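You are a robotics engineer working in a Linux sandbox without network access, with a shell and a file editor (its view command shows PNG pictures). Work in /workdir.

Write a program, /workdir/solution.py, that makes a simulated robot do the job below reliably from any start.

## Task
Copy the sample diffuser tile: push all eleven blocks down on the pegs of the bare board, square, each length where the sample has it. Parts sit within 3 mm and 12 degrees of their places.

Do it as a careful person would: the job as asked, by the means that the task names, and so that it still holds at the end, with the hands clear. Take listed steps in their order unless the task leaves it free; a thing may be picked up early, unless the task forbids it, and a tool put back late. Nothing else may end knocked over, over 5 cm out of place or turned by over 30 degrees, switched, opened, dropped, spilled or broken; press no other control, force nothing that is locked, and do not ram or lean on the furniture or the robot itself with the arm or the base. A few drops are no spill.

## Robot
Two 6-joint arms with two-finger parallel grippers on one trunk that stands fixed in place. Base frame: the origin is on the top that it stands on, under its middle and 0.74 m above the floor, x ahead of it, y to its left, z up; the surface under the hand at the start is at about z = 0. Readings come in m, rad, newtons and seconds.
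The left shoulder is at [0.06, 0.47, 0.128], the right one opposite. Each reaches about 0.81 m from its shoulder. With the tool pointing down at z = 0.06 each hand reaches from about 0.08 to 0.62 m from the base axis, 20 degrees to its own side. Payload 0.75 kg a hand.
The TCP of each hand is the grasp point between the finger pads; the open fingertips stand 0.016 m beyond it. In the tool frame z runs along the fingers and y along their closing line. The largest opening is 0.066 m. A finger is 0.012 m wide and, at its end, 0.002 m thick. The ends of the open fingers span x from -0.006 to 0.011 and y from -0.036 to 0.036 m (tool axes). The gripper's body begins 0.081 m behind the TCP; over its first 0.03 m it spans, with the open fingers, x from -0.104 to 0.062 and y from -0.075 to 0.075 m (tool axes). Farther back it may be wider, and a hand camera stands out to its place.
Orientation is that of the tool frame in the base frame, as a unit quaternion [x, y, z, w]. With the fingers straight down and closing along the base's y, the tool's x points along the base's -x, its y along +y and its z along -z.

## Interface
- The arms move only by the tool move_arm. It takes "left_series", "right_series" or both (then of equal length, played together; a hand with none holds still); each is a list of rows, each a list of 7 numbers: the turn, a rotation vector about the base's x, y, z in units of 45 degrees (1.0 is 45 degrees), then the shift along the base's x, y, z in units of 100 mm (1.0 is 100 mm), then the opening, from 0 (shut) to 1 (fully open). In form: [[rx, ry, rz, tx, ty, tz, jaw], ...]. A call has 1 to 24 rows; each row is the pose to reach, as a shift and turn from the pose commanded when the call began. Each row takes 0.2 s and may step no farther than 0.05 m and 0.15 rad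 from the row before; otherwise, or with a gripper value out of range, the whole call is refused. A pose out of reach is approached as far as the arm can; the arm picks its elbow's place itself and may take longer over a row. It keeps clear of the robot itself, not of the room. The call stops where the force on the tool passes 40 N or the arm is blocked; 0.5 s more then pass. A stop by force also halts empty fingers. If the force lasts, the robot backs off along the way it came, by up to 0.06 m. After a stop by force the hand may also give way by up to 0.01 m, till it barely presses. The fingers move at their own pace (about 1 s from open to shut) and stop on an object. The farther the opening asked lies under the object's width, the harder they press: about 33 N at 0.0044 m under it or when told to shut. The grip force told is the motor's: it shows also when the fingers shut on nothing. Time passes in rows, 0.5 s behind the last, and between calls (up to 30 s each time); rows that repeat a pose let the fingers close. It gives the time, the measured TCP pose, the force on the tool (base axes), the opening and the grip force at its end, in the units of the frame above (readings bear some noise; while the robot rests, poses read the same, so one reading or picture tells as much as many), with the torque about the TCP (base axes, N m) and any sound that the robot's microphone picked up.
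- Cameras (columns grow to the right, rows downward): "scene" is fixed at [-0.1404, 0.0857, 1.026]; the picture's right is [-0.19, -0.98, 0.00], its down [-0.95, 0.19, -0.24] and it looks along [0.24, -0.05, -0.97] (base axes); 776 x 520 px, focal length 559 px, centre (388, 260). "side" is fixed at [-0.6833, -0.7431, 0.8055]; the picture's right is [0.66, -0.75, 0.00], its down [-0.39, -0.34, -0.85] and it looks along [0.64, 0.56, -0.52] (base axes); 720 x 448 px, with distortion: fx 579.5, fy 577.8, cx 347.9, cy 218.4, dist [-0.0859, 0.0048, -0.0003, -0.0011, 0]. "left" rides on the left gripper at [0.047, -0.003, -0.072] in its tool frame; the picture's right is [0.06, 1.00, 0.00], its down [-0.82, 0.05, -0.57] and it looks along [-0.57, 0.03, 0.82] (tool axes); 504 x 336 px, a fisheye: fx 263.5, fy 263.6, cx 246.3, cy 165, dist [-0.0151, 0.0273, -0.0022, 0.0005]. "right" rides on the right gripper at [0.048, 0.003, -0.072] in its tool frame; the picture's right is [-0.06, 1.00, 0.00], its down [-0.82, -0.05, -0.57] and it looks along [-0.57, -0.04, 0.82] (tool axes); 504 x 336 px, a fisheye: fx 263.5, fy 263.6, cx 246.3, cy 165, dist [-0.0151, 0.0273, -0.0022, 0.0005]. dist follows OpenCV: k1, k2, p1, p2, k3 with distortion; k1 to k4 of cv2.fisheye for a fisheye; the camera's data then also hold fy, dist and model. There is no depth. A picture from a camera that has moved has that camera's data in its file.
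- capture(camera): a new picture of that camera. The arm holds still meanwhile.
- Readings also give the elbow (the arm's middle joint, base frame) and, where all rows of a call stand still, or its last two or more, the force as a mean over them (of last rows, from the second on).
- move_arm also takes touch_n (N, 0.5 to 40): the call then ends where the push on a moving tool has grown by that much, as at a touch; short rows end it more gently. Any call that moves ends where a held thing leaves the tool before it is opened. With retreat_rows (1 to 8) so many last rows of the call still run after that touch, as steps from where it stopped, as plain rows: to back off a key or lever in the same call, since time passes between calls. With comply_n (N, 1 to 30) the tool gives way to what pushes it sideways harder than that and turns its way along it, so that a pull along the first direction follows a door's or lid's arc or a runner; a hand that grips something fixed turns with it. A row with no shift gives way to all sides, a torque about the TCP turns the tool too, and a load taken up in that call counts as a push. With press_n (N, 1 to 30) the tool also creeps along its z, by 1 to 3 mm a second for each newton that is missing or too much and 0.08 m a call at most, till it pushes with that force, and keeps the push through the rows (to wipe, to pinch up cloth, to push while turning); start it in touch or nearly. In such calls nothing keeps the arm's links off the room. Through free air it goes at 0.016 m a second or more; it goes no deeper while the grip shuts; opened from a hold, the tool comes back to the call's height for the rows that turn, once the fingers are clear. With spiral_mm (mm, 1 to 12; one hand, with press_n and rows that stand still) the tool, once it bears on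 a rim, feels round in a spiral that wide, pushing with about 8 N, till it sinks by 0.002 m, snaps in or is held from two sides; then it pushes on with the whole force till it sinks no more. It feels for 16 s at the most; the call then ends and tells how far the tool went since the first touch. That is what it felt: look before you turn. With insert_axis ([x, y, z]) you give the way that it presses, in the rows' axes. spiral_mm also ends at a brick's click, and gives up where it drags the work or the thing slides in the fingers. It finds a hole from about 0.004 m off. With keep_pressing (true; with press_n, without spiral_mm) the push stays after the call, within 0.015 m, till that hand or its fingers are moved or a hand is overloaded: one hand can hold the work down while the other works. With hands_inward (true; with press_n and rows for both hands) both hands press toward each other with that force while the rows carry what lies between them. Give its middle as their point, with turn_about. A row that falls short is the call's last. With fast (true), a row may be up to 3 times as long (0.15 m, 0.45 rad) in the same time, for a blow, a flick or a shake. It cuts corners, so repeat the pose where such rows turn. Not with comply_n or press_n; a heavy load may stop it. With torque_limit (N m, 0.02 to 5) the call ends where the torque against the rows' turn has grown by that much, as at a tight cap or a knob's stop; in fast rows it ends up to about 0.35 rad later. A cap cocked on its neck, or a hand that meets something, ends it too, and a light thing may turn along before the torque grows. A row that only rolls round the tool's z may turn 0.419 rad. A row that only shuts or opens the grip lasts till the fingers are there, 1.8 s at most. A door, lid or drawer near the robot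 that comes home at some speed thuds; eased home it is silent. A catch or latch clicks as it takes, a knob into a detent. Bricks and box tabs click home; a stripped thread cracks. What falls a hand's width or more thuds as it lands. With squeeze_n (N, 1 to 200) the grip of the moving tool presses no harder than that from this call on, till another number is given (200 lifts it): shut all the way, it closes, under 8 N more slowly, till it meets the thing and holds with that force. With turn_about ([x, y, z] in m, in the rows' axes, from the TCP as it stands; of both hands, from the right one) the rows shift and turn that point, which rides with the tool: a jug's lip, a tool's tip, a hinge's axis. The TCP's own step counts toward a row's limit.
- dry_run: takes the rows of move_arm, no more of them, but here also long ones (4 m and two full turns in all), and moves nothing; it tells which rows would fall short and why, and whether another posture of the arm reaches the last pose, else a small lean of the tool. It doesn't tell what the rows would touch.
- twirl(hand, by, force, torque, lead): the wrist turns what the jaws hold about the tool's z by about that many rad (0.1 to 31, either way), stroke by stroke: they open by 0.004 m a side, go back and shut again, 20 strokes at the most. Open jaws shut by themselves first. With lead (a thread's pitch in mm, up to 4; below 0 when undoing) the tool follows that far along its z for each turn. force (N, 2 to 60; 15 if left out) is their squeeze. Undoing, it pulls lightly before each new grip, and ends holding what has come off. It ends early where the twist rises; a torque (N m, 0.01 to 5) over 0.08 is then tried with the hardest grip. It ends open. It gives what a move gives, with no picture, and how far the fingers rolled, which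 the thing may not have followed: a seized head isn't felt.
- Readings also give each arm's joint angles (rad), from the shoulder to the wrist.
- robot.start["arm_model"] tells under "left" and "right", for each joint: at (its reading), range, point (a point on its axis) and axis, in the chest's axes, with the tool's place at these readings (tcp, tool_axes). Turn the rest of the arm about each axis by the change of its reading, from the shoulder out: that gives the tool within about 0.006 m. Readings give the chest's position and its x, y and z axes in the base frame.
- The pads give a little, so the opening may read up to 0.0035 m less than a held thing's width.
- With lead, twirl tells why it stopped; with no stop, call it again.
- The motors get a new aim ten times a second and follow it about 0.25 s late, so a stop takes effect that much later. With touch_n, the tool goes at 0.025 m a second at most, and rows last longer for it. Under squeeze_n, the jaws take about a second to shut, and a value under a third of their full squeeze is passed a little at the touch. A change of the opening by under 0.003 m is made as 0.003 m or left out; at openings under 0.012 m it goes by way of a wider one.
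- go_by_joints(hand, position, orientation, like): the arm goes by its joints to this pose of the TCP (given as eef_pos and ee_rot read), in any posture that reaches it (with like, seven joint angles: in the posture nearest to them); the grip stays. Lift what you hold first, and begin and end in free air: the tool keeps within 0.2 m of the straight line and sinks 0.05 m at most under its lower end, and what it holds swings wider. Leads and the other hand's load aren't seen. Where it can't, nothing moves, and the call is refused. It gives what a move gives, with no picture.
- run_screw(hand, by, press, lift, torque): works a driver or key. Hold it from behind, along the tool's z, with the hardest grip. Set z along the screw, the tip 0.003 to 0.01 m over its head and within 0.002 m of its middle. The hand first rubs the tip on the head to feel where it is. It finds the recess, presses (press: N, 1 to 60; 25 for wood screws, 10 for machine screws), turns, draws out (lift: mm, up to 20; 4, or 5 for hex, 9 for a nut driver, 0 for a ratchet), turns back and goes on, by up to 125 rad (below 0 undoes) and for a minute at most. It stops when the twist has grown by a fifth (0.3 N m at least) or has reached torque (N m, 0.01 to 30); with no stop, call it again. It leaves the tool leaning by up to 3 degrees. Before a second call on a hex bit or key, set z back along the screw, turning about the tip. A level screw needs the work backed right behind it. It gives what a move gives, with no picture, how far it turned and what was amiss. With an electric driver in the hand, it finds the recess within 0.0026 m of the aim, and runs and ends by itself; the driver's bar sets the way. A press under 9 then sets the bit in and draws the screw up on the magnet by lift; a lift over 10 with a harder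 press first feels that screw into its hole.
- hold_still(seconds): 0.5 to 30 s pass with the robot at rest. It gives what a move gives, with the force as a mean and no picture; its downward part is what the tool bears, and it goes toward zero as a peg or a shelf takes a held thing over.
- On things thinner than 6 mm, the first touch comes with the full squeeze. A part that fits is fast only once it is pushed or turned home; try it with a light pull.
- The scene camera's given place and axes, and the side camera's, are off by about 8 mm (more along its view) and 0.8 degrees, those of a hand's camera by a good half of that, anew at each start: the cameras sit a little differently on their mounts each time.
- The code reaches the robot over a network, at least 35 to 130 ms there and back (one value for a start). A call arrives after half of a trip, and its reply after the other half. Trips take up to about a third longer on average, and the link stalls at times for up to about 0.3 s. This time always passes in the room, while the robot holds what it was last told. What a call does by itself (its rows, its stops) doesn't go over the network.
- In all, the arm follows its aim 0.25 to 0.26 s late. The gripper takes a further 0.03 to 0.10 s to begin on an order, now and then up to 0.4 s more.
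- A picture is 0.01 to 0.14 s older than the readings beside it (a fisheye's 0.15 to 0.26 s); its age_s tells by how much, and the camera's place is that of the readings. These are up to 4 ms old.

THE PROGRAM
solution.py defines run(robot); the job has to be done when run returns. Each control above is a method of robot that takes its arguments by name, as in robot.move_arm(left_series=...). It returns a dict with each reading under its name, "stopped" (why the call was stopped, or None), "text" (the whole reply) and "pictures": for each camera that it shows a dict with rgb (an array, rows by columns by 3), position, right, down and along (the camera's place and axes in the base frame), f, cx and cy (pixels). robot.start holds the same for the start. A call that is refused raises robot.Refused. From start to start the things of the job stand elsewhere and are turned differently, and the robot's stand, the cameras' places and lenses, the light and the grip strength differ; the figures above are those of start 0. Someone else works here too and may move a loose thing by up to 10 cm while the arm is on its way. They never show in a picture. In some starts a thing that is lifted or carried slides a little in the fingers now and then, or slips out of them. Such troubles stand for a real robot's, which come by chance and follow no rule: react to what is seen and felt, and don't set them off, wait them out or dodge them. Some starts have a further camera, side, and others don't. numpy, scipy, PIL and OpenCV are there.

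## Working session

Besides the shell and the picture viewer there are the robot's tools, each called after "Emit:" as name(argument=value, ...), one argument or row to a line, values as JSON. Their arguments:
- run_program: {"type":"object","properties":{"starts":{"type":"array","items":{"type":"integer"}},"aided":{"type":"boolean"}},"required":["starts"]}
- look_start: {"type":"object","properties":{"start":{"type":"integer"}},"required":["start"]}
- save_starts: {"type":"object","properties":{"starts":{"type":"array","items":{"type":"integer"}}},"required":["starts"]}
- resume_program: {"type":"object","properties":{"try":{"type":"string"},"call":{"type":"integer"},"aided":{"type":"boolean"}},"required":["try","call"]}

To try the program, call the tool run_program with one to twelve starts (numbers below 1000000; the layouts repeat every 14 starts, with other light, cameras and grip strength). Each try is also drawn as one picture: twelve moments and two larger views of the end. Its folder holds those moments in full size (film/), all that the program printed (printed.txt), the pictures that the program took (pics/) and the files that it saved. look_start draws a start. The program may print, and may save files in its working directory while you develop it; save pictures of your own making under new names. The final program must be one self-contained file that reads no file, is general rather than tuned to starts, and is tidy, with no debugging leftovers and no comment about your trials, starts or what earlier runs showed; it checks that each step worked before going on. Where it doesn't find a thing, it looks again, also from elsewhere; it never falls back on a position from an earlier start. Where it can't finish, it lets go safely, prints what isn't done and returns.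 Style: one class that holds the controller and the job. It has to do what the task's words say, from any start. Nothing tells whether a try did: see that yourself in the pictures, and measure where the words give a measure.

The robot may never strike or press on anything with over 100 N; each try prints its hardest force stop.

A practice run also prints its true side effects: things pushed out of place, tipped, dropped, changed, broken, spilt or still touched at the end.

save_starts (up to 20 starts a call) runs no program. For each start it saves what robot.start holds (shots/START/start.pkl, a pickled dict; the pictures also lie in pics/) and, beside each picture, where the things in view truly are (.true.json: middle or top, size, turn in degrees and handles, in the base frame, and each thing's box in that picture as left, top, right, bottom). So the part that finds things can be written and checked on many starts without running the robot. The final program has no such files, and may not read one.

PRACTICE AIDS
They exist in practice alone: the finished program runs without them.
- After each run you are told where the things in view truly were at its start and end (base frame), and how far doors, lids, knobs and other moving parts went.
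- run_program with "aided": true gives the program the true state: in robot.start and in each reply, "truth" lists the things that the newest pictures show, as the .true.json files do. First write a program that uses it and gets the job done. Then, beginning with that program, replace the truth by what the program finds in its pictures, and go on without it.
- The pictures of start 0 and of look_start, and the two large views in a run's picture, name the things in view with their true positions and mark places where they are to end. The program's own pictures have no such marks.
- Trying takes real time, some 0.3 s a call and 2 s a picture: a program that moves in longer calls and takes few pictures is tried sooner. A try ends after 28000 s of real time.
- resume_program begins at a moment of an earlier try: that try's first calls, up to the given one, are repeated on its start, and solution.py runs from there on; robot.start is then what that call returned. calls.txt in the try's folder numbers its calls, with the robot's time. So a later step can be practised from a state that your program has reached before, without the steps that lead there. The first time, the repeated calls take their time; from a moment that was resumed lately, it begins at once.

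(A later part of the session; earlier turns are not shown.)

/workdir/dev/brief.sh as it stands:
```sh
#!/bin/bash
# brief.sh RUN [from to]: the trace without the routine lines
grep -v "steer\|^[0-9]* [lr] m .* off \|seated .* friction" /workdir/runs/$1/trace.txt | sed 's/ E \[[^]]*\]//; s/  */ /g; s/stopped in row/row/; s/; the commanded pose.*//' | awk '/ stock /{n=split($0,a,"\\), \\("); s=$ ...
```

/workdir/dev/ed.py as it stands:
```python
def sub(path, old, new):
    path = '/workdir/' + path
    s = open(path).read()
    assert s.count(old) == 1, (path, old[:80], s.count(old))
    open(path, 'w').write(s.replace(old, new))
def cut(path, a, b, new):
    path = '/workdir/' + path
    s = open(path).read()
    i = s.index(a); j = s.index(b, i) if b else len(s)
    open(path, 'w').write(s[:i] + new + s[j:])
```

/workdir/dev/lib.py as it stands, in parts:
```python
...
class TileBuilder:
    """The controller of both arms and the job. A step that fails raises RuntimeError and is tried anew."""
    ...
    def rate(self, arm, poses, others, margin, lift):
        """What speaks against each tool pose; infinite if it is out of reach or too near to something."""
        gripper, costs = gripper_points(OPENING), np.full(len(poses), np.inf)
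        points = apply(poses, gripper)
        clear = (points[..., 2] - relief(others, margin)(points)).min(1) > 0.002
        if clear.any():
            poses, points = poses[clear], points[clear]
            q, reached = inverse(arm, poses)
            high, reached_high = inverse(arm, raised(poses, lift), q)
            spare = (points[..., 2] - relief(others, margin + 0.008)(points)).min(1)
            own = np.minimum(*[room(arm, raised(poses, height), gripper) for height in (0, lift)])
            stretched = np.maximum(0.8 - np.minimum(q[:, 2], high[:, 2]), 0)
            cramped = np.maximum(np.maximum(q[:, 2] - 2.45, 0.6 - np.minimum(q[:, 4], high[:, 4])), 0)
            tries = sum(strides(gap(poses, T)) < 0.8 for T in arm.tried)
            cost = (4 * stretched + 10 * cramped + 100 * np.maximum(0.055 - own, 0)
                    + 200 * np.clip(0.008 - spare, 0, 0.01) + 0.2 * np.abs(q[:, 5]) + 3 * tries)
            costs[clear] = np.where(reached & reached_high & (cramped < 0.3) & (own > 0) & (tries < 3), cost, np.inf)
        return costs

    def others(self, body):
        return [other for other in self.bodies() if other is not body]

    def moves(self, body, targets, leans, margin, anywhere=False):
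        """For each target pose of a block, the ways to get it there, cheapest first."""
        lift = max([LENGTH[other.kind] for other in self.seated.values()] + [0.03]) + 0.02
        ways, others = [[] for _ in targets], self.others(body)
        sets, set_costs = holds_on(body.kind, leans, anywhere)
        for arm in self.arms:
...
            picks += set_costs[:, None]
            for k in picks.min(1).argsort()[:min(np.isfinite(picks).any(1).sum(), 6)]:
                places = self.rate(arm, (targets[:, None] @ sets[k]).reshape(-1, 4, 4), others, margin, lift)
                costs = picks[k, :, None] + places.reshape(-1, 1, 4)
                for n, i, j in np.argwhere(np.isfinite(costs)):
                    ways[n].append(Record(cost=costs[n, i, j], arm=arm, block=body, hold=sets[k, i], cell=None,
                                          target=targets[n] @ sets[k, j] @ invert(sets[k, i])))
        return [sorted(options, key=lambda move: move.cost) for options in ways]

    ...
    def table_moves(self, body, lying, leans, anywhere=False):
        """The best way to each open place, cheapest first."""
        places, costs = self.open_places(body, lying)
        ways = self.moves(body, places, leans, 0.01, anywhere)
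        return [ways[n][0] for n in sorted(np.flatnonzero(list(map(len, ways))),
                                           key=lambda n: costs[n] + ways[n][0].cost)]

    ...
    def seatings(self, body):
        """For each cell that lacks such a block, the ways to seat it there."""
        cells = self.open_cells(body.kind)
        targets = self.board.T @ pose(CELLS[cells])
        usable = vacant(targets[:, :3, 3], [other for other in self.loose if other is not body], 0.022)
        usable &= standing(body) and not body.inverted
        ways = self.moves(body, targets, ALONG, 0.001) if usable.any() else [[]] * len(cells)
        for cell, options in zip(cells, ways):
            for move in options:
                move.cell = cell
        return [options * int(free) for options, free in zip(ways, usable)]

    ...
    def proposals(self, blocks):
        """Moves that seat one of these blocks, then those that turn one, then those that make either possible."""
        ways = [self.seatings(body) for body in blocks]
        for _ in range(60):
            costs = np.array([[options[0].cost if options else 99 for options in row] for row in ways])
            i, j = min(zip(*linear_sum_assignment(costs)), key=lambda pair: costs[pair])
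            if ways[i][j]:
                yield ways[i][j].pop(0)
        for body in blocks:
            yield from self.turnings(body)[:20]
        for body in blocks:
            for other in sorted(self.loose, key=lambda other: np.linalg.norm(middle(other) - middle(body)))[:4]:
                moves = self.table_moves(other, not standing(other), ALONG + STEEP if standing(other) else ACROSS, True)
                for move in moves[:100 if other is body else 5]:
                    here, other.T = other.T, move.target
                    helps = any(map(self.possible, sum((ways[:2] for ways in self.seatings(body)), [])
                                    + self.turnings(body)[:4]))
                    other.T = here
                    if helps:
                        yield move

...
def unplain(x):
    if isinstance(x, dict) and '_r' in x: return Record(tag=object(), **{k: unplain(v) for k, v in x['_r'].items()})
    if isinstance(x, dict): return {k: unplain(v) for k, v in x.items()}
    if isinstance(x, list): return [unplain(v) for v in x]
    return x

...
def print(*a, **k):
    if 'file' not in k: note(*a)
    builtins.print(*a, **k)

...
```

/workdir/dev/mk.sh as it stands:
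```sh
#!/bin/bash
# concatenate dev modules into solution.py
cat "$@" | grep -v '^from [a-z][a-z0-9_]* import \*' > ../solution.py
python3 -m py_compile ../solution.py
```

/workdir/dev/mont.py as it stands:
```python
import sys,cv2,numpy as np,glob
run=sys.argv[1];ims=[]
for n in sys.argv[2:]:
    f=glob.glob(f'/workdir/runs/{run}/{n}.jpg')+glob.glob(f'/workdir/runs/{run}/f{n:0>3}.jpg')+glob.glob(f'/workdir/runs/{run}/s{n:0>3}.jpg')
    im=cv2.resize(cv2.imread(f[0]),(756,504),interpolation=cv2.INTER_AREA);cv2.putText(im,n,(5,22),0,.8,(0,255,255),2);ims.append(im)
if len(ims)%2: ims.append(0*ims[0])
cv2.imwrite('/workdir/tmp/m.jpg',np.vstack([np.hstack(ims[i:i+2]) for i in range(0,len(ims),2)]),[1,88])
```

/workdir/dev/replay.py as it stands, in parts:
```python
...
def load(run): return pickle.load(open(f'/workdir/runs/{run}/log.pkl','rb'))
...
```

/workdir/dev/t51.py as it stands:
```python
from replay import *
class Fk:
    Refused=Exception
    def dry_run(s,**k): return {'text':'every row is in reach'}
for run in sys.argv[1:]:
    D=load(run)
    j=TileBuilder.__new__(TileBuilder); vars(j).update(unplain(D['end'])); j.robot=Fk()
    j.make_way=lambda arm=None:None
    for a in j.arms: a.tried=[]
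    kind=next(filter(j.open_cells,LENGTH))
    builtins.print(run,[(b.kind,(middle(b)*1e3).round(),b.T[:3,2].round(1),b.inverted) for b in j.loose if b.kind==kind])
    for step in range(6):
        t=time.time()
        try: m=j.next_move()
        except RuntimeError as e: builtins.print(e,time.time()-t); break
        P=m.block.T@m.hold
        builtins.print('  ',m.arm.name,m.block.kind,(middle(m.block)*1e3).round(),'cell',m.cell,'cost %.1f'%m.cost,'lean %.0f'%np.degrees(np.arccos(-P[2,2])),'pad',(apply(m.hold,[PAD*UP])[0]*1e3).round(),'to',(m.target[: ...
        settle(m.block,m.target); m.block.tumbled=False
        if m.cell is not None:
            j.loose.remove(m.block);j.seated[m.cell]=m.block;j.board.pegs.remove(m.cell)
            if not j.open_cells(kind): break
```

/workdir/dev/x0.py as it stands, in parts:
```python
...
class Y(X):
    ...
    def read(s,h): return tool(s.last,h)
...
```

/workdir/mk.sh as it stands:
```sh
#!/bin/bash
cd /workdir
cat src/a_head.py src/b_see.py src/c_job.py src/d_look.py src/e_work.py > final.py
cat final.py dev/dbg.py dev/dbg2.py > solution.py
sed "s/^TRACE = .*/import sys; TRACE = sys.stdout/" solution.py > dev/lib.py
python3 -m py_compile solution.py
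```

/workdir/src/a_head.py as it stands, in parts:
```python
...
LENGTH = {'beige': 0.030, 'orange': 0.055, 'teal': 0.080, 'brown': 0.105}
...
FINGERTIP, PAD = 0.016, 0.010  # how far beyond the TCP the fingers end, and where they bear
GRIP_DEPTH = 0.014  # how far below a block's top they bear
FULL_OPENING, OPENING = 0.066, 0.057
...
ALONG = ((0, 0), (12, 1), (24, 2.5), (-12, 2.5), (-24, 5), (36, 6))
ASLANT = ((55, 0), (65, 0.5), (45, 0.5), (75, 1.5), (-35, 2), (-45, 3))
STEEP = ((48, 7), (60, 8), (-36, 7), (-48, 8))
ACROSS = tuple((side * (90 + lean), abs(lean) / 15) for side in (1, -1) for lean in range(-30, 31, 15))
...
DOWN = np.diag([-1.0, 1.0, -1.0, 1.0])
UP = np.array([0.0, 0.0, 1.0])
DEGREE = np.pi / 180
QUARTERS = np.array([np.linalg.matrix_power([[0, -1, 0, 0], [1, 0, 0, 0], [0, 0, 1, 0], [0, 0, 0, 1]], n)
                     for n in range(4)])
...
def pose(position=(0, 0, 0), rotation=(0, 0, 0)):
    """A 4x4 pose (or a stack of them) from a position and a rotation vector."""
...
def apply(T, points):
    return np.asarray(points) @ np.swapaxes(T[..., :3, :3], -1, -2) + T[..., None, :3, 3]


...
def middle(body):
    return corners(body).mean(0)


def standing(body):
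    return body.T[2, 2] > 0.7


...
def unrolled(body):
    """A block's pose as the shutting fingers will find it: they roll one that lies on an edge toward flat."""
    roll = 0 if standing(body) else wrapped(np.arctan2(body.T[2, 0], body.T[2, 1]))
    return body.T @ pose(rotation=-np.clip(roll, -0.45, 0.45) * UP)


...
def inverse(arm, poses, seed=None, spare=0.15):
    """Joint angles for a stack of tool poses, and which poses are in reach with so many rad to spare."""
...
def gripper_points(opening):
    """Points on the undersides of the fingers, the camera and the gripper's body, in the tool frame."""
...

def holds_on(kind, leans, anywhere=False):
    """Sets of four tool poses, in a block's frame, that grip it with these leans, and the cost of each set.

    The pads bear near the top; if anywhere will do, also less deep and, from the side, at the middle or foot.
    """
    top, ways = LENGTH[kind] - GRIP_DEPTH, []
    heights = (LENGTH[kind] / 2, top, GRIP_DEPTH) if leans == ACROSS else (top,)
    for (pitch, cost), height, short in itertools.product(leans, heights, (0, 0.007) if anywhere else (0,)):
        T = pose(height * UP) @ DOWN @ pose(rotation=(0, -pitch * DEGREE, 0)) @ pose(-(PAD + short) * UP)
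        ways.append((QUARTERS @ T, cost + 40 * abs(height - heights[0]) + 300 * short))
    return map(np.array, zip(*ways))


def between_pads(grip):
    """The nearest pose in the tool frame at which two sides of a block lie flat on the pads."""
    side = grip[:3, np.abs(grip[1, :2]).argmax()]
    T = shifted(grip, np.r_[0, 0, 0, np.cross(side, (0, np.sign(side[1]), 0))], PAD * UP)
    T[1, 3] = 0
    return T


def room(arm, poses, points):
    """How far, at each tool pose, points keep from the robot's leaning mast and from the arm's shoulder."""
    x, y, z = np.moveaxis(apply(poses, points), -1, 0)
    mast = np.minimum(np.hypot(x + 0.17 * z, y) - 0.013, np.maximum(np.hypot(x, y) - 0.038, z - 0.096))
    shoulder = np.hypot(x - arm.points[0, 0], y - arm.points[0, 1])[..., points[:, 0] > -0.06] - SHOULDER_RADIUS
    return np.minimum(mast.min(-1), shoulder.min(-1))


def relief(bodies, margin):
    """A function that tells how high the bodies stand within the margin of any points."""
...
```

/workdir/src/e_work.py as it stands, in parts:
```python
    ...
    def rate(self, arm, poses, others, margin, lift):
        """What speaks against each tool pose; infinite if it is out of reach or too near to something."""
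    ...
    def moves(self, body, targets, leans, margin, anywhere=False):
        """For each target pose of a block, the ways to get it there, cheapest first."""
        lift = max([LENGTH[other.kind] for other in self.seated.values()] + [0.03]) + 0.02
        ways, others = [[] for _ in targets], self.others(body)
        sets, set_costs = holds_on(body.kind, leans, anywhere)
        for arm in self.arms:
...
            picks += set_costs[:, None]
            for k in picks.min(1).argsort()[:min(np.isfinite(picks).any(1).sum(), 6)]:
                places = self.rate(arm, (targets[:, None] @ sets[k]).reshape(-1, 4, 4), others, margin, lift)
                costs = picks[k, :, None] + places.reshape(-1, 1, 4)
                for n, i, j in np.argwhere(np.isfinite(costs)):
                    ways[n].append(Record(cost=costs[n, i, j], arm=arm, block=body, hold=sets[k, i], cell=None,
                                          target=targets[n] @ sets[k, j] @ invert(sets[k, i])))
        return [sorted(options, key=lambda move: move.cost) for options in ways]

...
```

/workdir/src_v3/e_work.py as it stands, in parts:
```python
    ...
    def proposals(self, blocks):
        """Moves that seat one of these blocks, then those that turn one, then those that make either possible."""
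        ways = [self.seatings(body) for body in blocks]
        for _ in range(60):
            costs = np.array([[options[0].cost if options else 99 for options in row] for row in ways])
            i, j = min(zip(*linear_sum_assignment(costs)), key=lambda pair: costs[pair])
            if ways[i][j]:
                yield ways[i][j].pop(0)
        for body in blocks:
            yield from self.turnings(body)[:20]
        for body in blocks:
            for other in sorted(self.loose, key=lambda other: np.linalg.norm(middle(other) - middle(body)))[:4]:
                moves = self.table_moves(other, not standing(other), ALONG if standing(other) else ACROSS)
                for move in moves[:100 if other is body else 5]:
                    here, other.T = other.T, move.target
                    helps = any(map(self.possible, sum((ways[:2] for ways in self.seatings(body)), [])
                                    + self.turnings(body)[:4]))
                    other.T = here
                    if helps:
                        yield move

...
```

Emit:
run_program(
  starts=[22,33,42],
  aided=true,
)

```text
start 22: the program ran to its end; ended at 961 s after 775 calls; force stops 0; side effects: none; picture: runs/029_start22/film.png
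truly, at the start (base frame, m): pegged diffuser board middle [0.151, -0.057, 0.015], turned -81.0 degrees; medium diffuser block middle [0.014, 0.109, 0.028], turned -65.0 degrees; short diffuser block middle [0.007, -0.322, 0.015], turned -73.0 degrees; long diffuser block middle [0.029, -0.127, 0.04], turned -66.0 degrees; short diffuser block middle [0.134, 0.224, 0.015], turned -93.0 degrees; short diffuser block middle [0.185, -0.329, 0.015], turned -90.0 degrees; extra long diffuser block middle [0.117, 0.091, 0.053], turned -121.0 degrees; long diffuser block middle [0.272, 0.059, 0.04], turned -79.0 degrees; long diffuser block middle [0.095, -0.232, 0.04], turned -57.0 degrees; short diffuser block middle [0.197, 0.258, 0.015], turned -86.0 degrees; extra long diffuser block middle [0.189, -0.262, 0.053], turned -116.0 degrees; medium diffuser block middle [0.192, -0.197, 0.028], turned -83.0 degrees; sample diffuser tile middle [0.425, 0.0, 0.062], turned -68.0 degrees; sample sign middle [0.346, -0.262, 0.107], turned -92.0 degrees; offcuts carton middle [0.5, 0.408, 0.06], turned -86.0 degrees
truly, at the end (base frame, m): pegged diffuser board middle [0.152, -0.058, 0.015], turned -81.0 degrees; medium diffuser block middle [0.198, -0.108, 0.046], turned -81.0 degrees; short diffuser block middle [0.143, -0.001, 0.033], turned 9.0 degrees; long diffuser block middle [0.16, -0.114, 0.058], turned 9.0 degrees; short diffuser block middle [0.186, -0.033, 0.033], turned 99.0 degrees; short diffuser block middle [0.123, -0.12, 0.033], turned -172.0 degrees; extra long diffuser block middle [0.148, -0.038, 0.071], turned -171.0 degrees; long diffuser block middle [0.117, -0.082, 0.058], turned 99.0 degrees; long diffuser block middle [0.181, 0.005, 0.058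], turned -82.0 degrees; short diffuser block middle [0.111, -0.044, 0.033], turned 9.0 degrees; extra long diffuser block middle [0.192, -0.07, 0.071], turned -81.0 degrees; medium diffuser block middle [0.106, -0.007, 0.046], turned -81.0 degrees; sample sign middle [0.346, -0.262, 0.107], turned -92.0 degrees; offcuts carton middle [0.5, 0.408, 0.06], turned -86.0 degrees
Trouble: dropped on purpose
Trouble: the beige block is the wrong way round
Trouble: the beige block is not as it was
Trouble: the beige block is the wrong way round
Trouble: dropped on purpose
Trouble: dropped on purpose
Trouble: dropped on purpose
Trouble: a beige block is not square and down
Trouble: the beige block is not as it was
Trouble: dropped on purpose
Trouble: the brown block is the wrong way round

start 33: the program ran to its end; ended at 363 s after 122 calls; force stops 0; side effects: none; picture: runs/029_start33/film.png
truly, at the start (base frame, m): pegged diffuser board middle [0.153, -0.06, 0.015], turned -97.0 degrees; medium diffuser block middle [-0.034, 0.119, 0.028], turned -67.0 degrees; short diffuser block middle [0.127, -0.304, 0.015], turned -67.0 degrees; long diffuser block middle [0.117, -0.229, 0.04], turned -103.0 degrees; short diffuser block middle [0.162, 0.234, 0.015], turned -83.0 degrees; short diffuser block middle [0.227, -0.275, 0.015], turned -109.0 degrees; extra long diffuser block middle [0.141, 0.131, 0.053], turned -100.0 degrees; long diffuser block middle [0.252, 0.178, 0.04], turned -43.0 degrees; long diffuser block middle [0.0, -0.146, 0.04], turned -118.0 degrees; short diffuser block middle [0.114, 0.317, 0.015], turned -120.0 degrees; extra long diffuser block middle [0.273, -0.193, 0.053], turned -127.0 degrees; medium diffuser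 block middle [0.187, -0.214, 0.028], turned -100.0 degrees; sample sign middle [0.456, -0.253, 0.107], turned -79.0 degrees; sample diffuser tile middle [0.428, 0.094, 0.062], turned -56.0 degrees; offcuts carton middle [0.5, 0.408, 0.06], turned -86.0 degrees
truly, at the end (base frame, m): pegged diffuser board middle [0.154, -0.061, 0.015], turned -97.0 degrees; medium diffuser block middle [-0.034, 0.119, 0.028], turned -67.0 degrees; short diffuser block middle [0.109, -0.112, 0.033], turned 173.0 degrees; long diffuser block middle [0.117, -0.229, 0.04], turned -103.0 degrees; short diffuser block middle [0.161, -0.004, 0.033], turned 171.0 degrees; short diffuser block middle [0.134, -0.044, 0.039], turned 68.0 degrees; extra long diffuser block middle [0.141, 0.131, 0.053], turned -100.0 degrees; long diffuser block middle [0.252, 0.178, 0.04], turned -43.0 degrees; long diffuser block middle [0.0, -0.146, 0.04], turned -118.0 degrees; short diffuser block middle [0.194, -0.047, 0.033], turned 84.0 degrees; extra long diffuser block middle [0.273, -0.193, 0.053], turned -127.0 degrees; medium diffuser block middle [0.187, -0.214, 0.028], turned -100.0 degrees; offcuts carton middle [0.5, 0.408, 0.06], turned -86.0 degrees; sample sign middle [0.456, -0.253, 0.107], turned -79.0 degrees
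Trouble: dropped on purpose
Trouble: the beige block is the wrong way round
Trouble: no beige block can be brought to its place
Trouble: no beige block can be brought to its place
Trouble: no beige block can be brought to its place
Trouble: no beige block can be brought to its place
Trouble: no beige block can be brought to its place
Trouble: no beige block can be brought to its place
Trouble: no beige block can be brought to its place
Trouble: no beige block can be brought to its place
Not done: 1 beige still to be seated.
Not done: 2 orange still to be seated.
Not done: 3 teal still to be seated.
Not done: 2 brown still to be seated.

start 42: the program ran to its end; ended at 558 s after 360 calls; force stops 0; side effects: none; picture: runs/029_start42/film.png
truly, at the start (base frame, m): pegged diffuser board middle [0.162, -0.006, 0.015], turned -65.0 degrees; medium diffuser block middle [0.02, 0.186, 0.028], turned -102.0 degrees; short diffuser block middle [0.089, -0.236, 0.015], turned -75.0 degrees; long diffuser block middle [0.25, -0.155, 0.04], turned -76.0 degrees; short diffuser block middle [0.128, 0.216, 0.015], turned -99.0 degrees; short diffuser block middle [0.175, -0.326, 0.015], turned -75.0 degrees; extra long diffuser block middle [0.026, 0.094, 0.053], turned -103.0 degrees; long diffuser block middle [0.211, 0.199, 0.04], turned -89.0 degrees; long diffuser block middle [0.003, -0.237, 0.04], turned -72.0 degrees; short diffuser block middle [0.238, 0.269, 0.015], turned -118.0 degrees; extra long diffuser block middle [0.111, -0.159, 0.053], turned -73.0 degrees; medium diffuser block middle [0.206, -0.226, 0.028], turned -109.0 degrees; sample diffuser tile middle [0.391, -0.04, 0.062], turned -83.0 degrees; offcuts carton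 middle [0.5, 0.408, 0.06], turned -86.0 degrees; sample sign middle [0.441, -0.312, 0.107], turned -100.0 degrees
truly, at the end (base frame, m): pegged diffuser board middle [0.162, -0.008, 0.015], turned -65.0 degrees; medium diffuser block middle [0.02, 0.186, 0.028], turned -102.0 degrees; short diffuser block middle [0.127, 0.038, 0.04], turned 114.0 degrees; long diffuser block middle [0.25, -0.155, 0.04], turned -76.0 degrees; short diffuser block middle [0.189, 0.025, 0.033], turned -66.0 degrees; short diffuser block middle [0.119, -0.007, 0.033], turned -65.0 degrees; extra long diffuser block middle [0.026, 0.094, 0.053], turned -103.0 degrees; long diffuser block middle [0.211, 0.199, 0.04], turned -89.0 degrees; long diffuser block middle [0.003, -0.237, 0.04], turned -72.0 degrees; short diffuser block middle [0.151, -0.076, 0.033], turned -66.0 degrees; extra long diffuser block middle [0.111, -0.159, 0.053], turned -73.0 degrees; medium diffuser block middle [0.206, -0.226, 0.028], turned -109.0 degrees; sample sign middle [0.441, -0.312, 0.107], turned -100.0 degrees; offcuts carton middle [0.5, 0.408, 0.06], turned -86.0 degrees
Trouble: dropped on purpose
Trouble: dropped on purpose
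Trouble: the beige block is the wrong way round
Trouble: the beige block is the wrong way round
Trouble: dropped on purpose
Trouble: the beige block is not as it was
Trouble: the beige block is not as it was
Trouble: dropped on purpose
Trouble: the beige block is not as it was
Trouble: no beige block can be brought to its place
Trouble: no beige block can be brought to its place
Trouble: no beige block can be brought to its place
Trouble: no beige block can be brought to its place
Trouble: no beige block can be brought to its place
Trouble: no beige block can be brought to its place
Not done: 1 beige still to be seated.
Not done: 2 orange still to be seated.
Not done: 3 teal still to be seated.
Not done: 2 brown still to be seated.
```

```bash
cd /workdir; dev/brief.sh 029_start33 7 60 200 | grep -v " low " | head -44; echo; dev/brief.sh 029_start42 1 300 200 | grep -v " low \|pick err" | tail -42; grep -h pattern runs/029*/trace.txt | cut -c1-100
```

```text
== move left beige [158.93 242.23] cell 4 cost 2.8 pitch 0 0.9s
18 l m 0.99/273 b0.00 pick err [ 1.96 -5.05 72.67 -0.09 -1.25 0. ] seen 1.00 hole -0.00 F [-0. -0. 2.] 0.1s
20 l m 0.99/298 b0.00 pick err [ 0.5 0.77 30.39 -0.32 -0.01 -0.02] seen 0.99 hole -0.00 F [-1. 0. 1.] 0.1s
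22 l m 0.99/342 b0.00 pick err [ 0.63 0.15 -0.59 -0.43 0.11 0. ] seen 1.00 hole -0.00 F [ 1. -1. 1.] 0.1s
23 gripped 0.0355 27.0
35 l m 0.97/456 b0.96 F [ 0. 0. -2.] 0.1s
== move right beige [ 230.61 -270.17] cell 11 cost 4.4 pitch 12 0.6s
39 r m 0.95/669 b0.72 pick err [ 2.14 -3.45 61.31 -0.39 0.59 -1.07] seen 0.99 hole -0.00 F [-1. 0. 1.] 0.2s
41 r m 0.95/650 b0.83 pick err [-0.89 0.42 31.59 -0.01 -0.01 0.36] seen 1.00 hole 0.00 F [0. 0. 0.] 0.1s
43 r m 0.97/590 b0.95 pick err [ 0.31 -0.13 1.59 0.19 0.3 0.46] seen 1.00 hole -0.01 F [-0. 1. 1.] 0.1s
45 r m 0.97/576 b0.97 pick err [ 0.23 -0.67 -0.56 -0.5 0.06 0.02] seen 0.99 hole -0.01 F [-1. -0. 0.] 0.1s
46 gripped 0.0355 27.4
drop at 41
Trouble: dropped on purpose
52 stock 9: 'te', 251, 187, 40)]
54 r m 0.95/531 b0.92 F [-1. -2. -1.] 0.1s
54 stock 10: 'be*', 134, -37, 39)]
== move right beige [ 130.22 -298.58] cell 11 cost 8.6 pitch 0 7.1s
57 r m 0.96/572 b0.98 pick err [ 5.96 -3.76 70.1 0.72 -0.28 -0.17] seen 1.00 hole -0.00 F [ 0. 2. -0.] 0.2s
59 r m 0.97/483 b0.83 pick err [ 0.81 -2.6 29.24 -0.38 -0.27 -0.02] seen 0.99 hole 0.00 F [-0. 0. 1.] 0.1s
61 r m 0.98/395 b0.67 pick err [ 0.22 -0.43 1.06 -0.46 -0.03 0.28] seen 1.00 hole -0.02 F [ 0. -0. 2.] 0.1s
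62 gripped 0.0355 26.8
77 r m 0.97/779 b0.99 F [ 0. 1. -2.] 0.2s
== move right beige [127.78 -34.67] cell None cost 7.0 pitch 24 1.4s
 target [210. 90. 0.] axis [0. 0. 1.]
81 r m 0.89/623 b0.96 pick err [-9.16 -3.93 70.71 -1.26 1.18 0.01] seen 0.90 hole 1.01 F [ 0. 3. -1.] 0.1s
Trouble: the beige block is the wrong way round
84 stock 9: 'be*', 134, -37, 39)]
== move left beige [110.54 325.89] cell 1 cost 8.6 pitch 24 19.6s
88 l m 0.99/138 b0.00 pick err [ 4.59 0.47 68.85 0.67 -0.72 -0.07] seen 0.99 hole -0.00 F [1. 0. 1.] 0.1s
90 l m 0.99/153 b0.00 pick err [ 0.15 -0.15 30.25 -0.62 -0.21 0.09] seen 0.99 hole -0.01 F [ 1. -1. 2.] 0.1s
92 l m 0.98/182 b0.00 pick err [-0.63 -0.81 -1. 0.04 0.07 0.19] seen 0.98 hole 0.00 F [ 1. -1. 1.] 0.1s
93 gripped 0.0353 26.3
112 l m 0.97/503 b0.96 F [ 0. -0. -2.] 0.2s
Trouble: no beige block can be brought to its place
115 stock 8: 'be*', 134, -37, 39)]
Trouble: no beige block can be brought to its place
116 stock 8: 'be*', 134, -37, 39)]
Trouble: no beige block can be brought to its place
117 stock 8: 'be*', 134, -38, 40)]
Trouble: no beige block can be brought to its place
118 stock 8: 'be*', 134, -38, 40)]
Trouble: no beige block can be brought to its place
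119 stock 8: 'be*', 134, -38, 40)]

== move left beige [299.89 177.19] cell 1 cost 2.2 pitch 0 0.3s
277 gripped 0.0357 32.4
289 l m 0.88/615 b0.83 F [-0. 0. -2.] 0.2s
== move left beige [387.27 196.75] cell None cost 1.2 pitch 75 3.1s
 target [315. 150. 18.] axis [1. 0. 0.]
294 l m 0.79/206 b0.67 F [-4. 3. -1.] 0.2s
== move left beige [388.36 199.18] cell None cost 1.3 pitch 75 3.2s
 target [315. 150. 18.] axis [1. 0. 0.]
306 gripped 0.0353 32.0
314 l m 0.97/120 b0.23 F [ 0. -1. -1.] 0.1s
== move left beige [315.31 149.96] cell None cost 0.6 pitch 55 1.0s
 target [300. 150. 0.] axis [-0. 0. 1.]
322 gripped 0.0353 31.3
331 l m 0.91/638 b0.83 F [-0. -0. -0.] 0.1s
== move left beige [299.9 150.74] cell 4 cost 3.7 pitch 0 0.3s
339 gripped 0.035 31.9
drop at 41
Trouble: dropped on purpose
345 stock 7: 'br', 109, -161, 53)]
347 r m 0.90/653 b0.91 F [-1. -4. -0.] 0.1s
347 stock 8: 'be-*', 145, 10, 54)]
== move left beige [151.62 -3.46] cell None cost 2.6 pitch 90 4.3s
 target [330. 135. 18.] axis [0. 1. 0.]
352 l m 0.87/909 b0.91 F [0. 4. 1.] 0.2s
352 stock 8: 'be*', 125, 37, 40)]
Trouble: the beige block is not as it was
354 stock 8: 'be*', 125, 37, 40)]
Trouble: no beige block can be brought to its place
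355 stock 8: 'be*', 125, 37, 40)]
Trouble: no beige block can be brought to its place
356 stock 8: 'be*', 125, 37, 39)]
Trouble: no beige block can be brought to its place
357 stock 8: 'be*', 125, 37, 39)]
Trouble: no beige block can be brought to its place
358 stock 8: 'be*', 125, 36, 39)]
Trouble: no beige block can be brought to its place
359 stock 8: 'be*', 125, 36, 39)]
Trouble: no beige block can be brought to its place
Not done: 1 beige still to be seated.
Not done: 2 orange still to be seated.
Not done: 3 teal still to be seated.
Not done: 2 brown still to be seated.
pattern te be br or be br - te or be te be scenery 17 carton [array([500., 400.])] mounts [array([-1
pattern te be br or be br - te or be te be scenery 17 carton [array([495., 405.])] mounts [array([-0
pattern te be br or be br - te or be te be scenery 17 carton [array([500., 405.])] mounts [array([-0
```

```bash
cd /workdir; python3 dev/mont.py 029_start33 f081 f112; cp tmp/m.jpg tmp/m1.jpg; python3 dev/mont.py 029_start42 s347 s352; python3 - <<'E'
import cv2,numpy as np
cv2.imwrite('/workdir/tmp/m.jpg',np.vstack([cv2.imread('/workdir/tmp/m1.jpg'),cv2.imread('/workdir/tmp/m.jpg')]))
E
cat > dev/t45.py <<'E'
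from replay import *
for run in sys.argv[1:]:
  D=load(run)
  j=TileBuilder.__new__(TileBuilder); vars(j).update(unplain(D['end']))
  kind=next(filter(j.open_cells,LENGTH))
  for b in j.loose:
    if b.kind!=kind: continue
    builtins.print(run,kind,middle(b)*1e3,'axis',b.T[:3,2],'x',b.T[:3,0],'inv',b.inverted,'tumbled',b.tumbled,'unk',b.hole_unknown)
    sets,c=holds_on(kind,ALONG+STEEP if standing(b) else ACROSS,True); poses=(unrolled(b)@sets).reshape(-1,4,4); c=np.repeat(c,4)
    for op in (.057,.046):
     for mg in (.005,.002):
      pts=apply(poses,gripper_points(op)); tight=(pts[...,2]-relief(j.others(b),mg)(pts)).min(1); out=[]
      for arm in j.arms:
        q,ok=inverse(arm,poses); own=room(arm,poses,gripper_points(OPENING))
        for i in np.argsort(-np.where(ok,tight,-1))[:3]: out.append('%s c%.0f t%d o%d lean%d q%.1f'%(arm.name[0],c[i],tight[i]*1e3,own[i]*1e3,np.degrees(np.arccos(-poses[i,2,2])),q[i,2]))
      builtins.print(op,mg,' | '.join(out))
E
cd dev; python3 t45.py 029_start33 029_start42
```

```text
029_start33 beige [134.55 -37.76  40.17] axis [ 0.42 -0.14  0.9 ] x [ 0.36  0.93 -0.02] inv True tumbled True unk False
0.057 0.005 l c5 t-6 o44 lean2 q1.2 | l c7 t-6 o45 lean2 q1.2 | l c8 t-7 o29 lean9 q1.3 | r c8 t-2 o71 lean42 q2.2 | r c5 t-2 o73 lean34 q2.1 | r c9 t-3 o69 lean52 q2.4
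0.057 0.002 l c2 t-5 o74 lean26 q0.8 | l c2 t-5 o74 lean26 q0.8 | l c5 t-6 o44 lean2 q1.2 | r c9 t6 o69 lean52 q2.4 | r c8 t-2 o71 lean42 q2.2 | r c5 t-2 o73 lean34 q2.1
0.046 0.005 l c2 t-2 o74 lean26 q0.8 | l c2 t-3 o74 lean26 q0.8 | l c3 t-5 o75 lean29 q1.2 | r c9 t3 o69 lean52 q2.4 | r c8 t0 o71 lean42 q2.2 | r c5 t0 o73 lean34 q2.1
0.046 0.002 l c2 t-2 o74 lean26 q0.8 | l c2 t-3 o74 lean26 q0.8 | l c3 t-5 o75 lean29 q1.2 | r c9 t9 o69 lean52 q2.4 | r c7 t2 o73 lean34 q2.1 | r c8 t0 o71 lean42 q2.2
029_start42 beige [124.53  36.19  38.96] axis [-0.47 -0.24  0.85] x [0.78 0.33 0.53] inv False tumbled True unk False
0.057 0.005 l c2 t-5 o-12 lean31 q1.4 | l c2 t-5 o-12 lean31 q1.4 | l c10 t-5 o68 lean28 q1.7 | r c2 t-5 o-12 lean31 q1.6 | r c10 t-5 o68 lean28 q0.8 | r c3 t-6 o-7 lean34 q1.8
0.057 0.002 l c10 t14 o68 lean28 q1.7 | l c2 t-5 o-12 lean31 q1.4 | l c2 t-5 o-12 lean31 q1.4 | r c10 t14 o68 lean28 q0.8 | r c2 t-5 o-12 lean31 q1.6 | r c3 t-6 o-7 lean34 q1.8
0.046 0.005 l c2 t-2 o-12 lean31 q1.4 | l c2 t-2 o-12 lean31 q1.4 | l c3 t-4 o-7 lean34 q1.2 | r c2 t-2 o-12 lean31 q1.6 | r c3 t-4 o-7 lean34 q1.8 | r c10 t-5 o68 lean28 q0.8
0.046 0.002 l c0 t3 o-18 lean31 q1.4 | l c1 t2 o-13 lean34 q1.2 | l c2 t-2 o-12 lean31 q1.4 | r c1 t2 o-13 lean34 q1.8 | r c2 t-2 o-12 lean31 q1.6 | r c3 t-3 o-7 lean34 q1.8
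```

View /workdir/tmp/m.jpg

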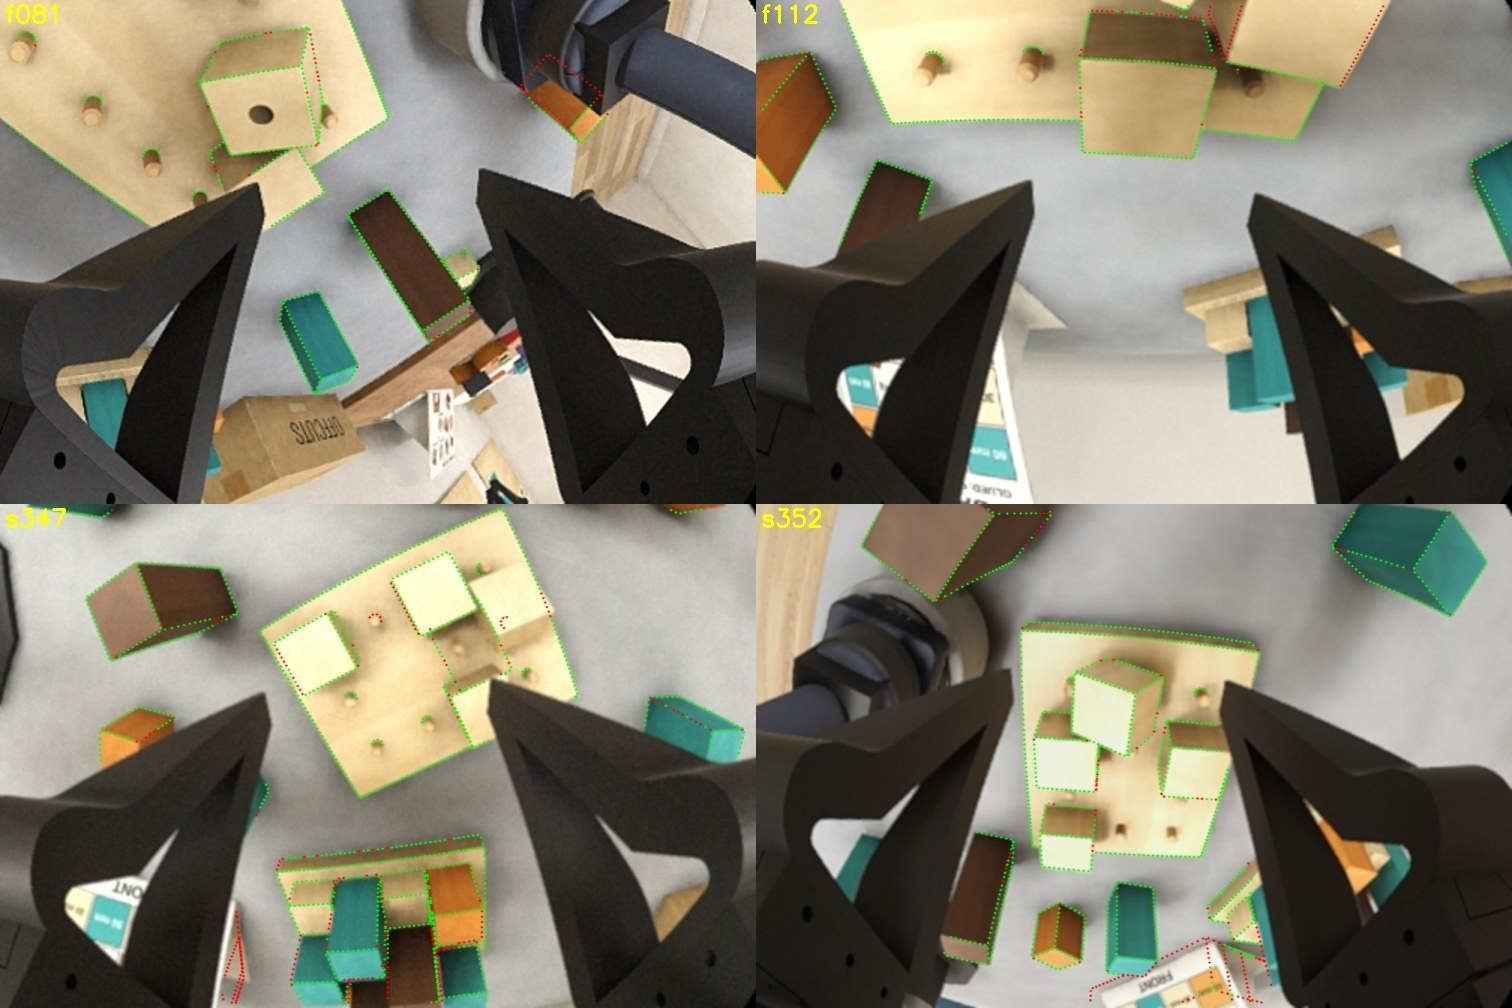

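```bash
cd /workdir/dev; python3 - <<'E'
from ed import *
sub('src/a_head.py',"(0, 0.007) if anywhere else (0,)","(0, 0.005, 0.01) if anywhere else (0,)")
sub('src/e_work.py',"""            picks = self.rate(arm, (unrolled(body) @ sets).reshape(-1, 4, 4), others, 0.005, 0.07).reshape(-1, 4)
            picks += set_costs[:, None]
""","""            picks = self.rate(arm, (unrolled(body) @ sets).reshape(-1, 4, 4), others, 0.002 if rescue else 0.005, 0.07)
            picks = picks.reshape(-1, 4) + set_costs[:, None]
""")
import re
for f in ('a_head','e_work'):
    p='/workdir/src/%s.py'%f; s=open(p).read()
    s=s.replace("if anywhere will do, also less deep","for a rescue, also less deep").replace('anywhere','rescue'); open(p,'w').write(s)
E
cd ..; ./mk.sh; cd dev; python3 t51.py 029_start33 029_start42 028_start42 026_start22 026_start33 026_start42
```

```text
029_start33 [('beige', array([135., -38.,  40.]), array([ 0.4, -0.1,  0.9]), True)]
no beige block can be brought to its place 15.650668382644653
029_start42 [('beige', array([125.,  36.,  39.]), array([-0.5, -0.2,  0.8]), False)]
   left beige [125.  36.  39.] cell None cost 12.8 lean 16 pad [ 7.  0. 23.] to [300. 150.   0.] [-0. -0.  1.] 1.2s
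   left beige [300. 150.  15.] cell 4 cost 3.8 lean 0 pad [ 0.  0. 16.] to [136.  41.  18.] [0. 0. 1.] 0.2s
028_start42 [('beige', array([132.,  -2.,  41.]), array([-0.5,  0.9, -0. ]), False)]
   left beige [132.  -2.  41.] cell None cost 4.8 lean 36 pad [ 0.  5. 14.] to [259. 109.  18.] [0.7 0.7 0. ] 8.2s
   left beige [270. 120.  18.] cell None cost 0.7 lean 35 pad [ 0.  0. 16.] to [300. 150.   0.] [-0.  0.  1.] 0.8s
   left beige [300. 150.  15.] cell 9 cost 5.3 lean 12 pad [ 0.  0. 16.] to [117.  -6.  18.] [0. 0. 1.] 0.2s
026_start22 [('beige', array([143., -75.,  36.]), array([-0.6, -0.8,  0. ]), False)]
   left beige [143. -75.  36.] cell None cost 3.0 lean 1 pad [ 0.  0. 15.] to [195. 180.  18.] [1. 0. 0.] 7.4s
   left beige [210. 180.  18.] cell None cost 0.6 lean 35 pad [ 0.  0. 16.] to [210. 180.   0.] [-0. -0.  1.] 0.9s
   left beige [210. 180.  15.] cell 9 cost 4.7 lean 0 pad [ 0.  0. 16.] to [114. -51.  18.] [ 0. -0.  1.] 0.3s
026_start33 [('orange', array([ 36., -79.,  18.]), array([ 0.1, -1. , -0. ]), False)]
   left orange [ 36. -79.  18.] cell None cost 7.4 lean 0 pad [ 0.  0. 41.] to [251. 349.  18.] [ 0.7 -0.7  0. ] 3.6s
   left orange [270. 330.  18.] cell None cost 0.5 lean 35 pad [ 0.  0. 41.] to [180. 240.   0.] [-0. -0.  1.] 0.8s
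   left orange [180. 240.  28.] cell 8 cost 2.5 lean 12 pad [ 0.  0. 41.] to [125.   6.  18.] [-0. -0.  1.] 0.2s
026_start42 [('beige', array([ 61., -50.,  15.]), array([ 0., -0.,  1.]), True)]
   left beige [ 61. -50.  15.] cell None cost 8.0 lean 0 pad [ 0.  0. 16.] to [270. 120.   0.] [0. 0. 1.] 3.2s
   left beige [270. 120.  15.] cell None cost 1.1 lean 45 pad [ 0.  0. 16.] to [315. 150.  18.] [1. 0. 0.] 1.1s
   left beige [330. 150.  18.] cell None cost 0.3 lean 0 pad [ 0.  0. 15.] to [330. 135.  18.] [0. 1. 0.] 4.0s
   left beige [330. 150.  18.] cell None cost 0.8 lean 35 pad [ 0.  0. 16.] to [330. 120.   0.] [ 0. -0.  1.] 0.8s
   left beige [330. 120.  15.] cell 9 cost 5.3 lean 12 pad [ 0.  0. 16.] to [116.  -5.  18.] [ 0. -0.  1.] 0.2s
```

```bash
cd /workdir/dev; python3 - <<'E'
from ed import *
A,B,C,D,W=('src/%s.py'%n for n in ('a_head','b_see','c_job','d_look','e_work'))
cut(A,"def holds_on","def between_pads",'''def holds_on(kind, leans, shorts):
    """Sets of four tool poses, in a block's frame, that grip it with these leans, and the cost of each set.

    The pads bear near the top or, from the side, also at the middle or foot; they may stop short by so much.
    """
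    top, ways = LENGTH[kind] - GRIP_DEPTH, []
    heights = (LENGTH[kind] / 2, top, GRIP_DEPTH) if leans == ACROSS else (top,)
    for (pitch, cost), height, short in itertools.product(leans, heights[:1 if kind == 'beige' else 3], shorts):
        T = pose(height * UP) @ DOWN @ pose(rotation=(0, -pitch * DEGREE, 0)) @ pose(-(PAD + short) * UP)
        ways.append((QUARTERS @ T, cost + 40 * abs(height - heights[0]) + 400 * short))
    return map(np.array, zip(*ways))


''')
cut(W,"    def moves(","                places = self.rate",'''    def moves(self, body, targets, leans, seating):
        """For each target pose of a block, the ways to get it there, cheapest first."""
        lift = max([LENGTH[other.kind] for other in self.seated.values()] + [0.03]) + 0.02
        sets, set_costs = holds_on(body.kind, leans, (0,) if seating else (0, 0.005, 0.01))
        pick_margin, margin = (0.005, 0.001) if seating else (0.002, 0.01)
        ways, others = [[] for _ in targets], self.others(body)
        for arm in self.arms:
            picks = self.rate(arm, (unrolled(body) @ sets).reshape(-1, 4, 4), others, pick_margin, 0.07)
            picks = picks.reshape(-1, 4) + set_costs[:, None]
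            for k in picks.min(1).argsort()[:min(np.isfinite(picks).any(1).sum(), 9)]:
''')
sub(W,"def table_moves(self, body, lying, leans, rescue=False):","def table_moves(self, body, lying, leans):")
sub(W,"self.moves(body, places, leans, 0.01, rescue)","self.moves(body, places, leans, False)")
sub(W,"self.moves(body, targets, ALONG, 0.001)","self.moves(body, targets, ALONG, True)")
sub(W,"else ACROSS, True)","else ACROSS)")
sub(W,"relief(others, margin + 0.008)","relief(others, max(margin + 0.008, 0.012))") if 0 else None
E
cd ..; ./mk.sh; cd dev; python3 t51.py 029_start33 029_start42 028_start42 026_start42
```

```text
029_start33 [('beige', array([135., -38.,  40.]), array([ 0.4, -0.1,  0.9]), True)]
no beige block can be brought to its place 17.77601933479309
029_start42 [('beige', array([125.,  36.,  39.]), array([-0.5, -0.2,  0.8]), False)]
   left beige [125.  36.  39.] cell None cost 13.8 lean 16 pad [ 7.  0. 23.] to [300. 150.   0.] [-0. -0.  1.] 1.2s
   left beige [300. 150.  15.] cell 4 cost 3.8 lean 0 pad [ 0.  0. 16.] to [136.  41.  18.] [0. 0. 1.] 0.2s
028_start42 [('beige', array([132.,  -2.,  41.]), array([-0.5,  0.9, -0. ]), False)]
   left beige [132.  -2.  41.] cell None cost 5.1 lean 36 pad [ 0.  5. 14.] to [131. 139.  18.] [-0.7  0.7  0. ] 3.7s
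   left beige [120. 150.  18.] cell None cost 5.5 lean 35 pad [ 0.  4. 19.] to [300. 150.   0.] [-0.  0.  1.] 0.8s
   left beige [300. 150.  15.] cell 9 cost 5.3 lean 12 pad [ 0.  0. 16.] to [117.  -6.  18.] [0. 0. 1.] 0.2s
026_start42 [('beige', array([ 61., -50.,  15.]), array([ 0., -0.,  1.]), True)]
   left beige [ 61. -50.  15.] cell None cost 8.0 lean 0 pad [ 0.  0. 16.] to [270. 120.   0.] [0. 0. 1.] 4.0s
   left beige [270. 120.  15.] cell None cost 0.6 lean 55 pad [ 0.  0. 16.] to [315. 150.  18.] [1. 0. 0.] 1.4s
   left beige [330. 150.  18.] cell None cost 0.3 lean 0 pad [ 0.  0. 15.] to [330. 135.  18.] [0. 1. 0.] 4.5s
   left beige [330. 150.  18.] cell None cost 0.8 lean 35 pad [ 0.  0. 16.] to [330. 120.   0.] [ 0. -0.  1.] 1.0s
   left beige [330. 120.  15.] cell 9 cost 5.3 lean 12 pad [ 0.  0. 16.] to [116.  -5.  18.] [ 0. -0.  1.] 0.2s
```

```bash
cd /workdir/dev; cat > t45.py <<'E'
from replay import *
for run in sys.argv[1:]:
  D=load(run)
  j=TileBuilder.__new__(TileBuilder); vars(j).update(unplain(D['end']))
  kind=next(filter(j.open_cells,LENGTH))
  for b in j.loose:
    if b.kind!=kind: continue
    builtins.print(run,kind,middle(b)*1e3,'axis',b.T[:3,2],'x',b.T[:3,0],'inv',b.inverted,'tumbled',b.tumbled,'unk',b.hole_unknown)
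    for leans in (ASLANT,ALONG+STEEP if standing(b) else ACROSS):
      sets,c=holds_on(kind,leans,(0,.005,.01)); poses=(unrolled(b)@sets).reshape(-1,4,4); c=np.repeat(c,4); H=sets.reshape(-1,4,4)
      pts=apply(poses,gripper_points(OPENING)); cl=(pts[...,2]-relief(j.others(b),.002)(pts)); tight=cl.min(1); out=[]
      for arm in j.arms:
        q,ok=inverse(arm,poses); own=room(arm,poses,gripper_points(OPENING)); r=j.rate(arm,poses,j.others(b),.002,.07)
        for i in np.argsort(-np.where(ok,tight,-1))[:4]: builtins.print('%s p%.0f c%.0f t%d o%d lean%d q%.1f %.1f rate %.1f'%(arm.name[0],np.degrees(np.arctan2(-H[i,2,0],-H[i,2,2])),c[i],tight[i]*1e3,own[i]*1e3,np.degrees(np.arccos(-poses[i,2,2])),q[i,2],q[i,4],r[i]),gripper_points(OPENING)[cl[i].argmin()]*1e3)
E
python3 t45.py 029_start33
```

```text
029_start33 beige [134.55 -37.76  40.17] axis [ 0.42 -0.14  0.9 ] x [ 0.36  0.93 -0.02] inv True tumbled True unk False
l p-35 c6 t-4 o28 lean8 q1.3 1.2 rate inf [ -5.  -30.5  16. ]
l p45 c4 t-5 o18 lean18 q1.4 1.1 rate inf [ 5.  30.5 16. ]
l p-45 c7 t-5 o6 lean18 q1.4 1.1 rate inf [ -5.  -30.5  16. ]
l p55 c4 t-6 o3 lean28 q1.5 1.0 rate inf [ 5.  30.5 16. ]
r p45 c4 t9 o71 lean49 q2.4 0.3 rate inf [  5.  -30.5  16. ]
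r p55 c4 t4 o69 lean58 q2.5 -0.5 rate inf [ 35. -15. -62.]
r p55 c2 t1 o67 lean58 q2.5 -0.5 rate inf [ 35. -15. -62.]
r p-35 c6 t-4 o28 lean8 q1.6 1.2 rate inf [ -5.  -30.5  16. ]
l p-0 c4 t-2 o76 lean26 q0.8 1.7 rate inf [ 9.8 38.9 -4. ]
l p-0 c4 t-2 o76 lean26 q0.8 1.7 rate inf [-12.2 -38.9  -4. ]
l p-24 c9 t-3 o48 lean2 q1.2 1.3 rate inf [  5.  -30.5  16. ]
l p24 c6 t-3 o44 lean2 q1.2 1.3 rate inf [-5.  30.5 16. ]
r p48 c11 t8 o70 lean52 q2.4 0.4 rate inf [  5.  -30.5  16. ]
r p48 c9 t5 o68 lean52 q2.4 0.4 rate inf [  5.  -30.5  16. ]
r p24 c6 t0 o74 lean34 q2.1 0.6 rate inf [-12.2 -38.9  -4. ]
r p36 c10 t0 o73 lean42 q2.3 0.4 rate inf [-12.2 -38.9  -4. ]
```

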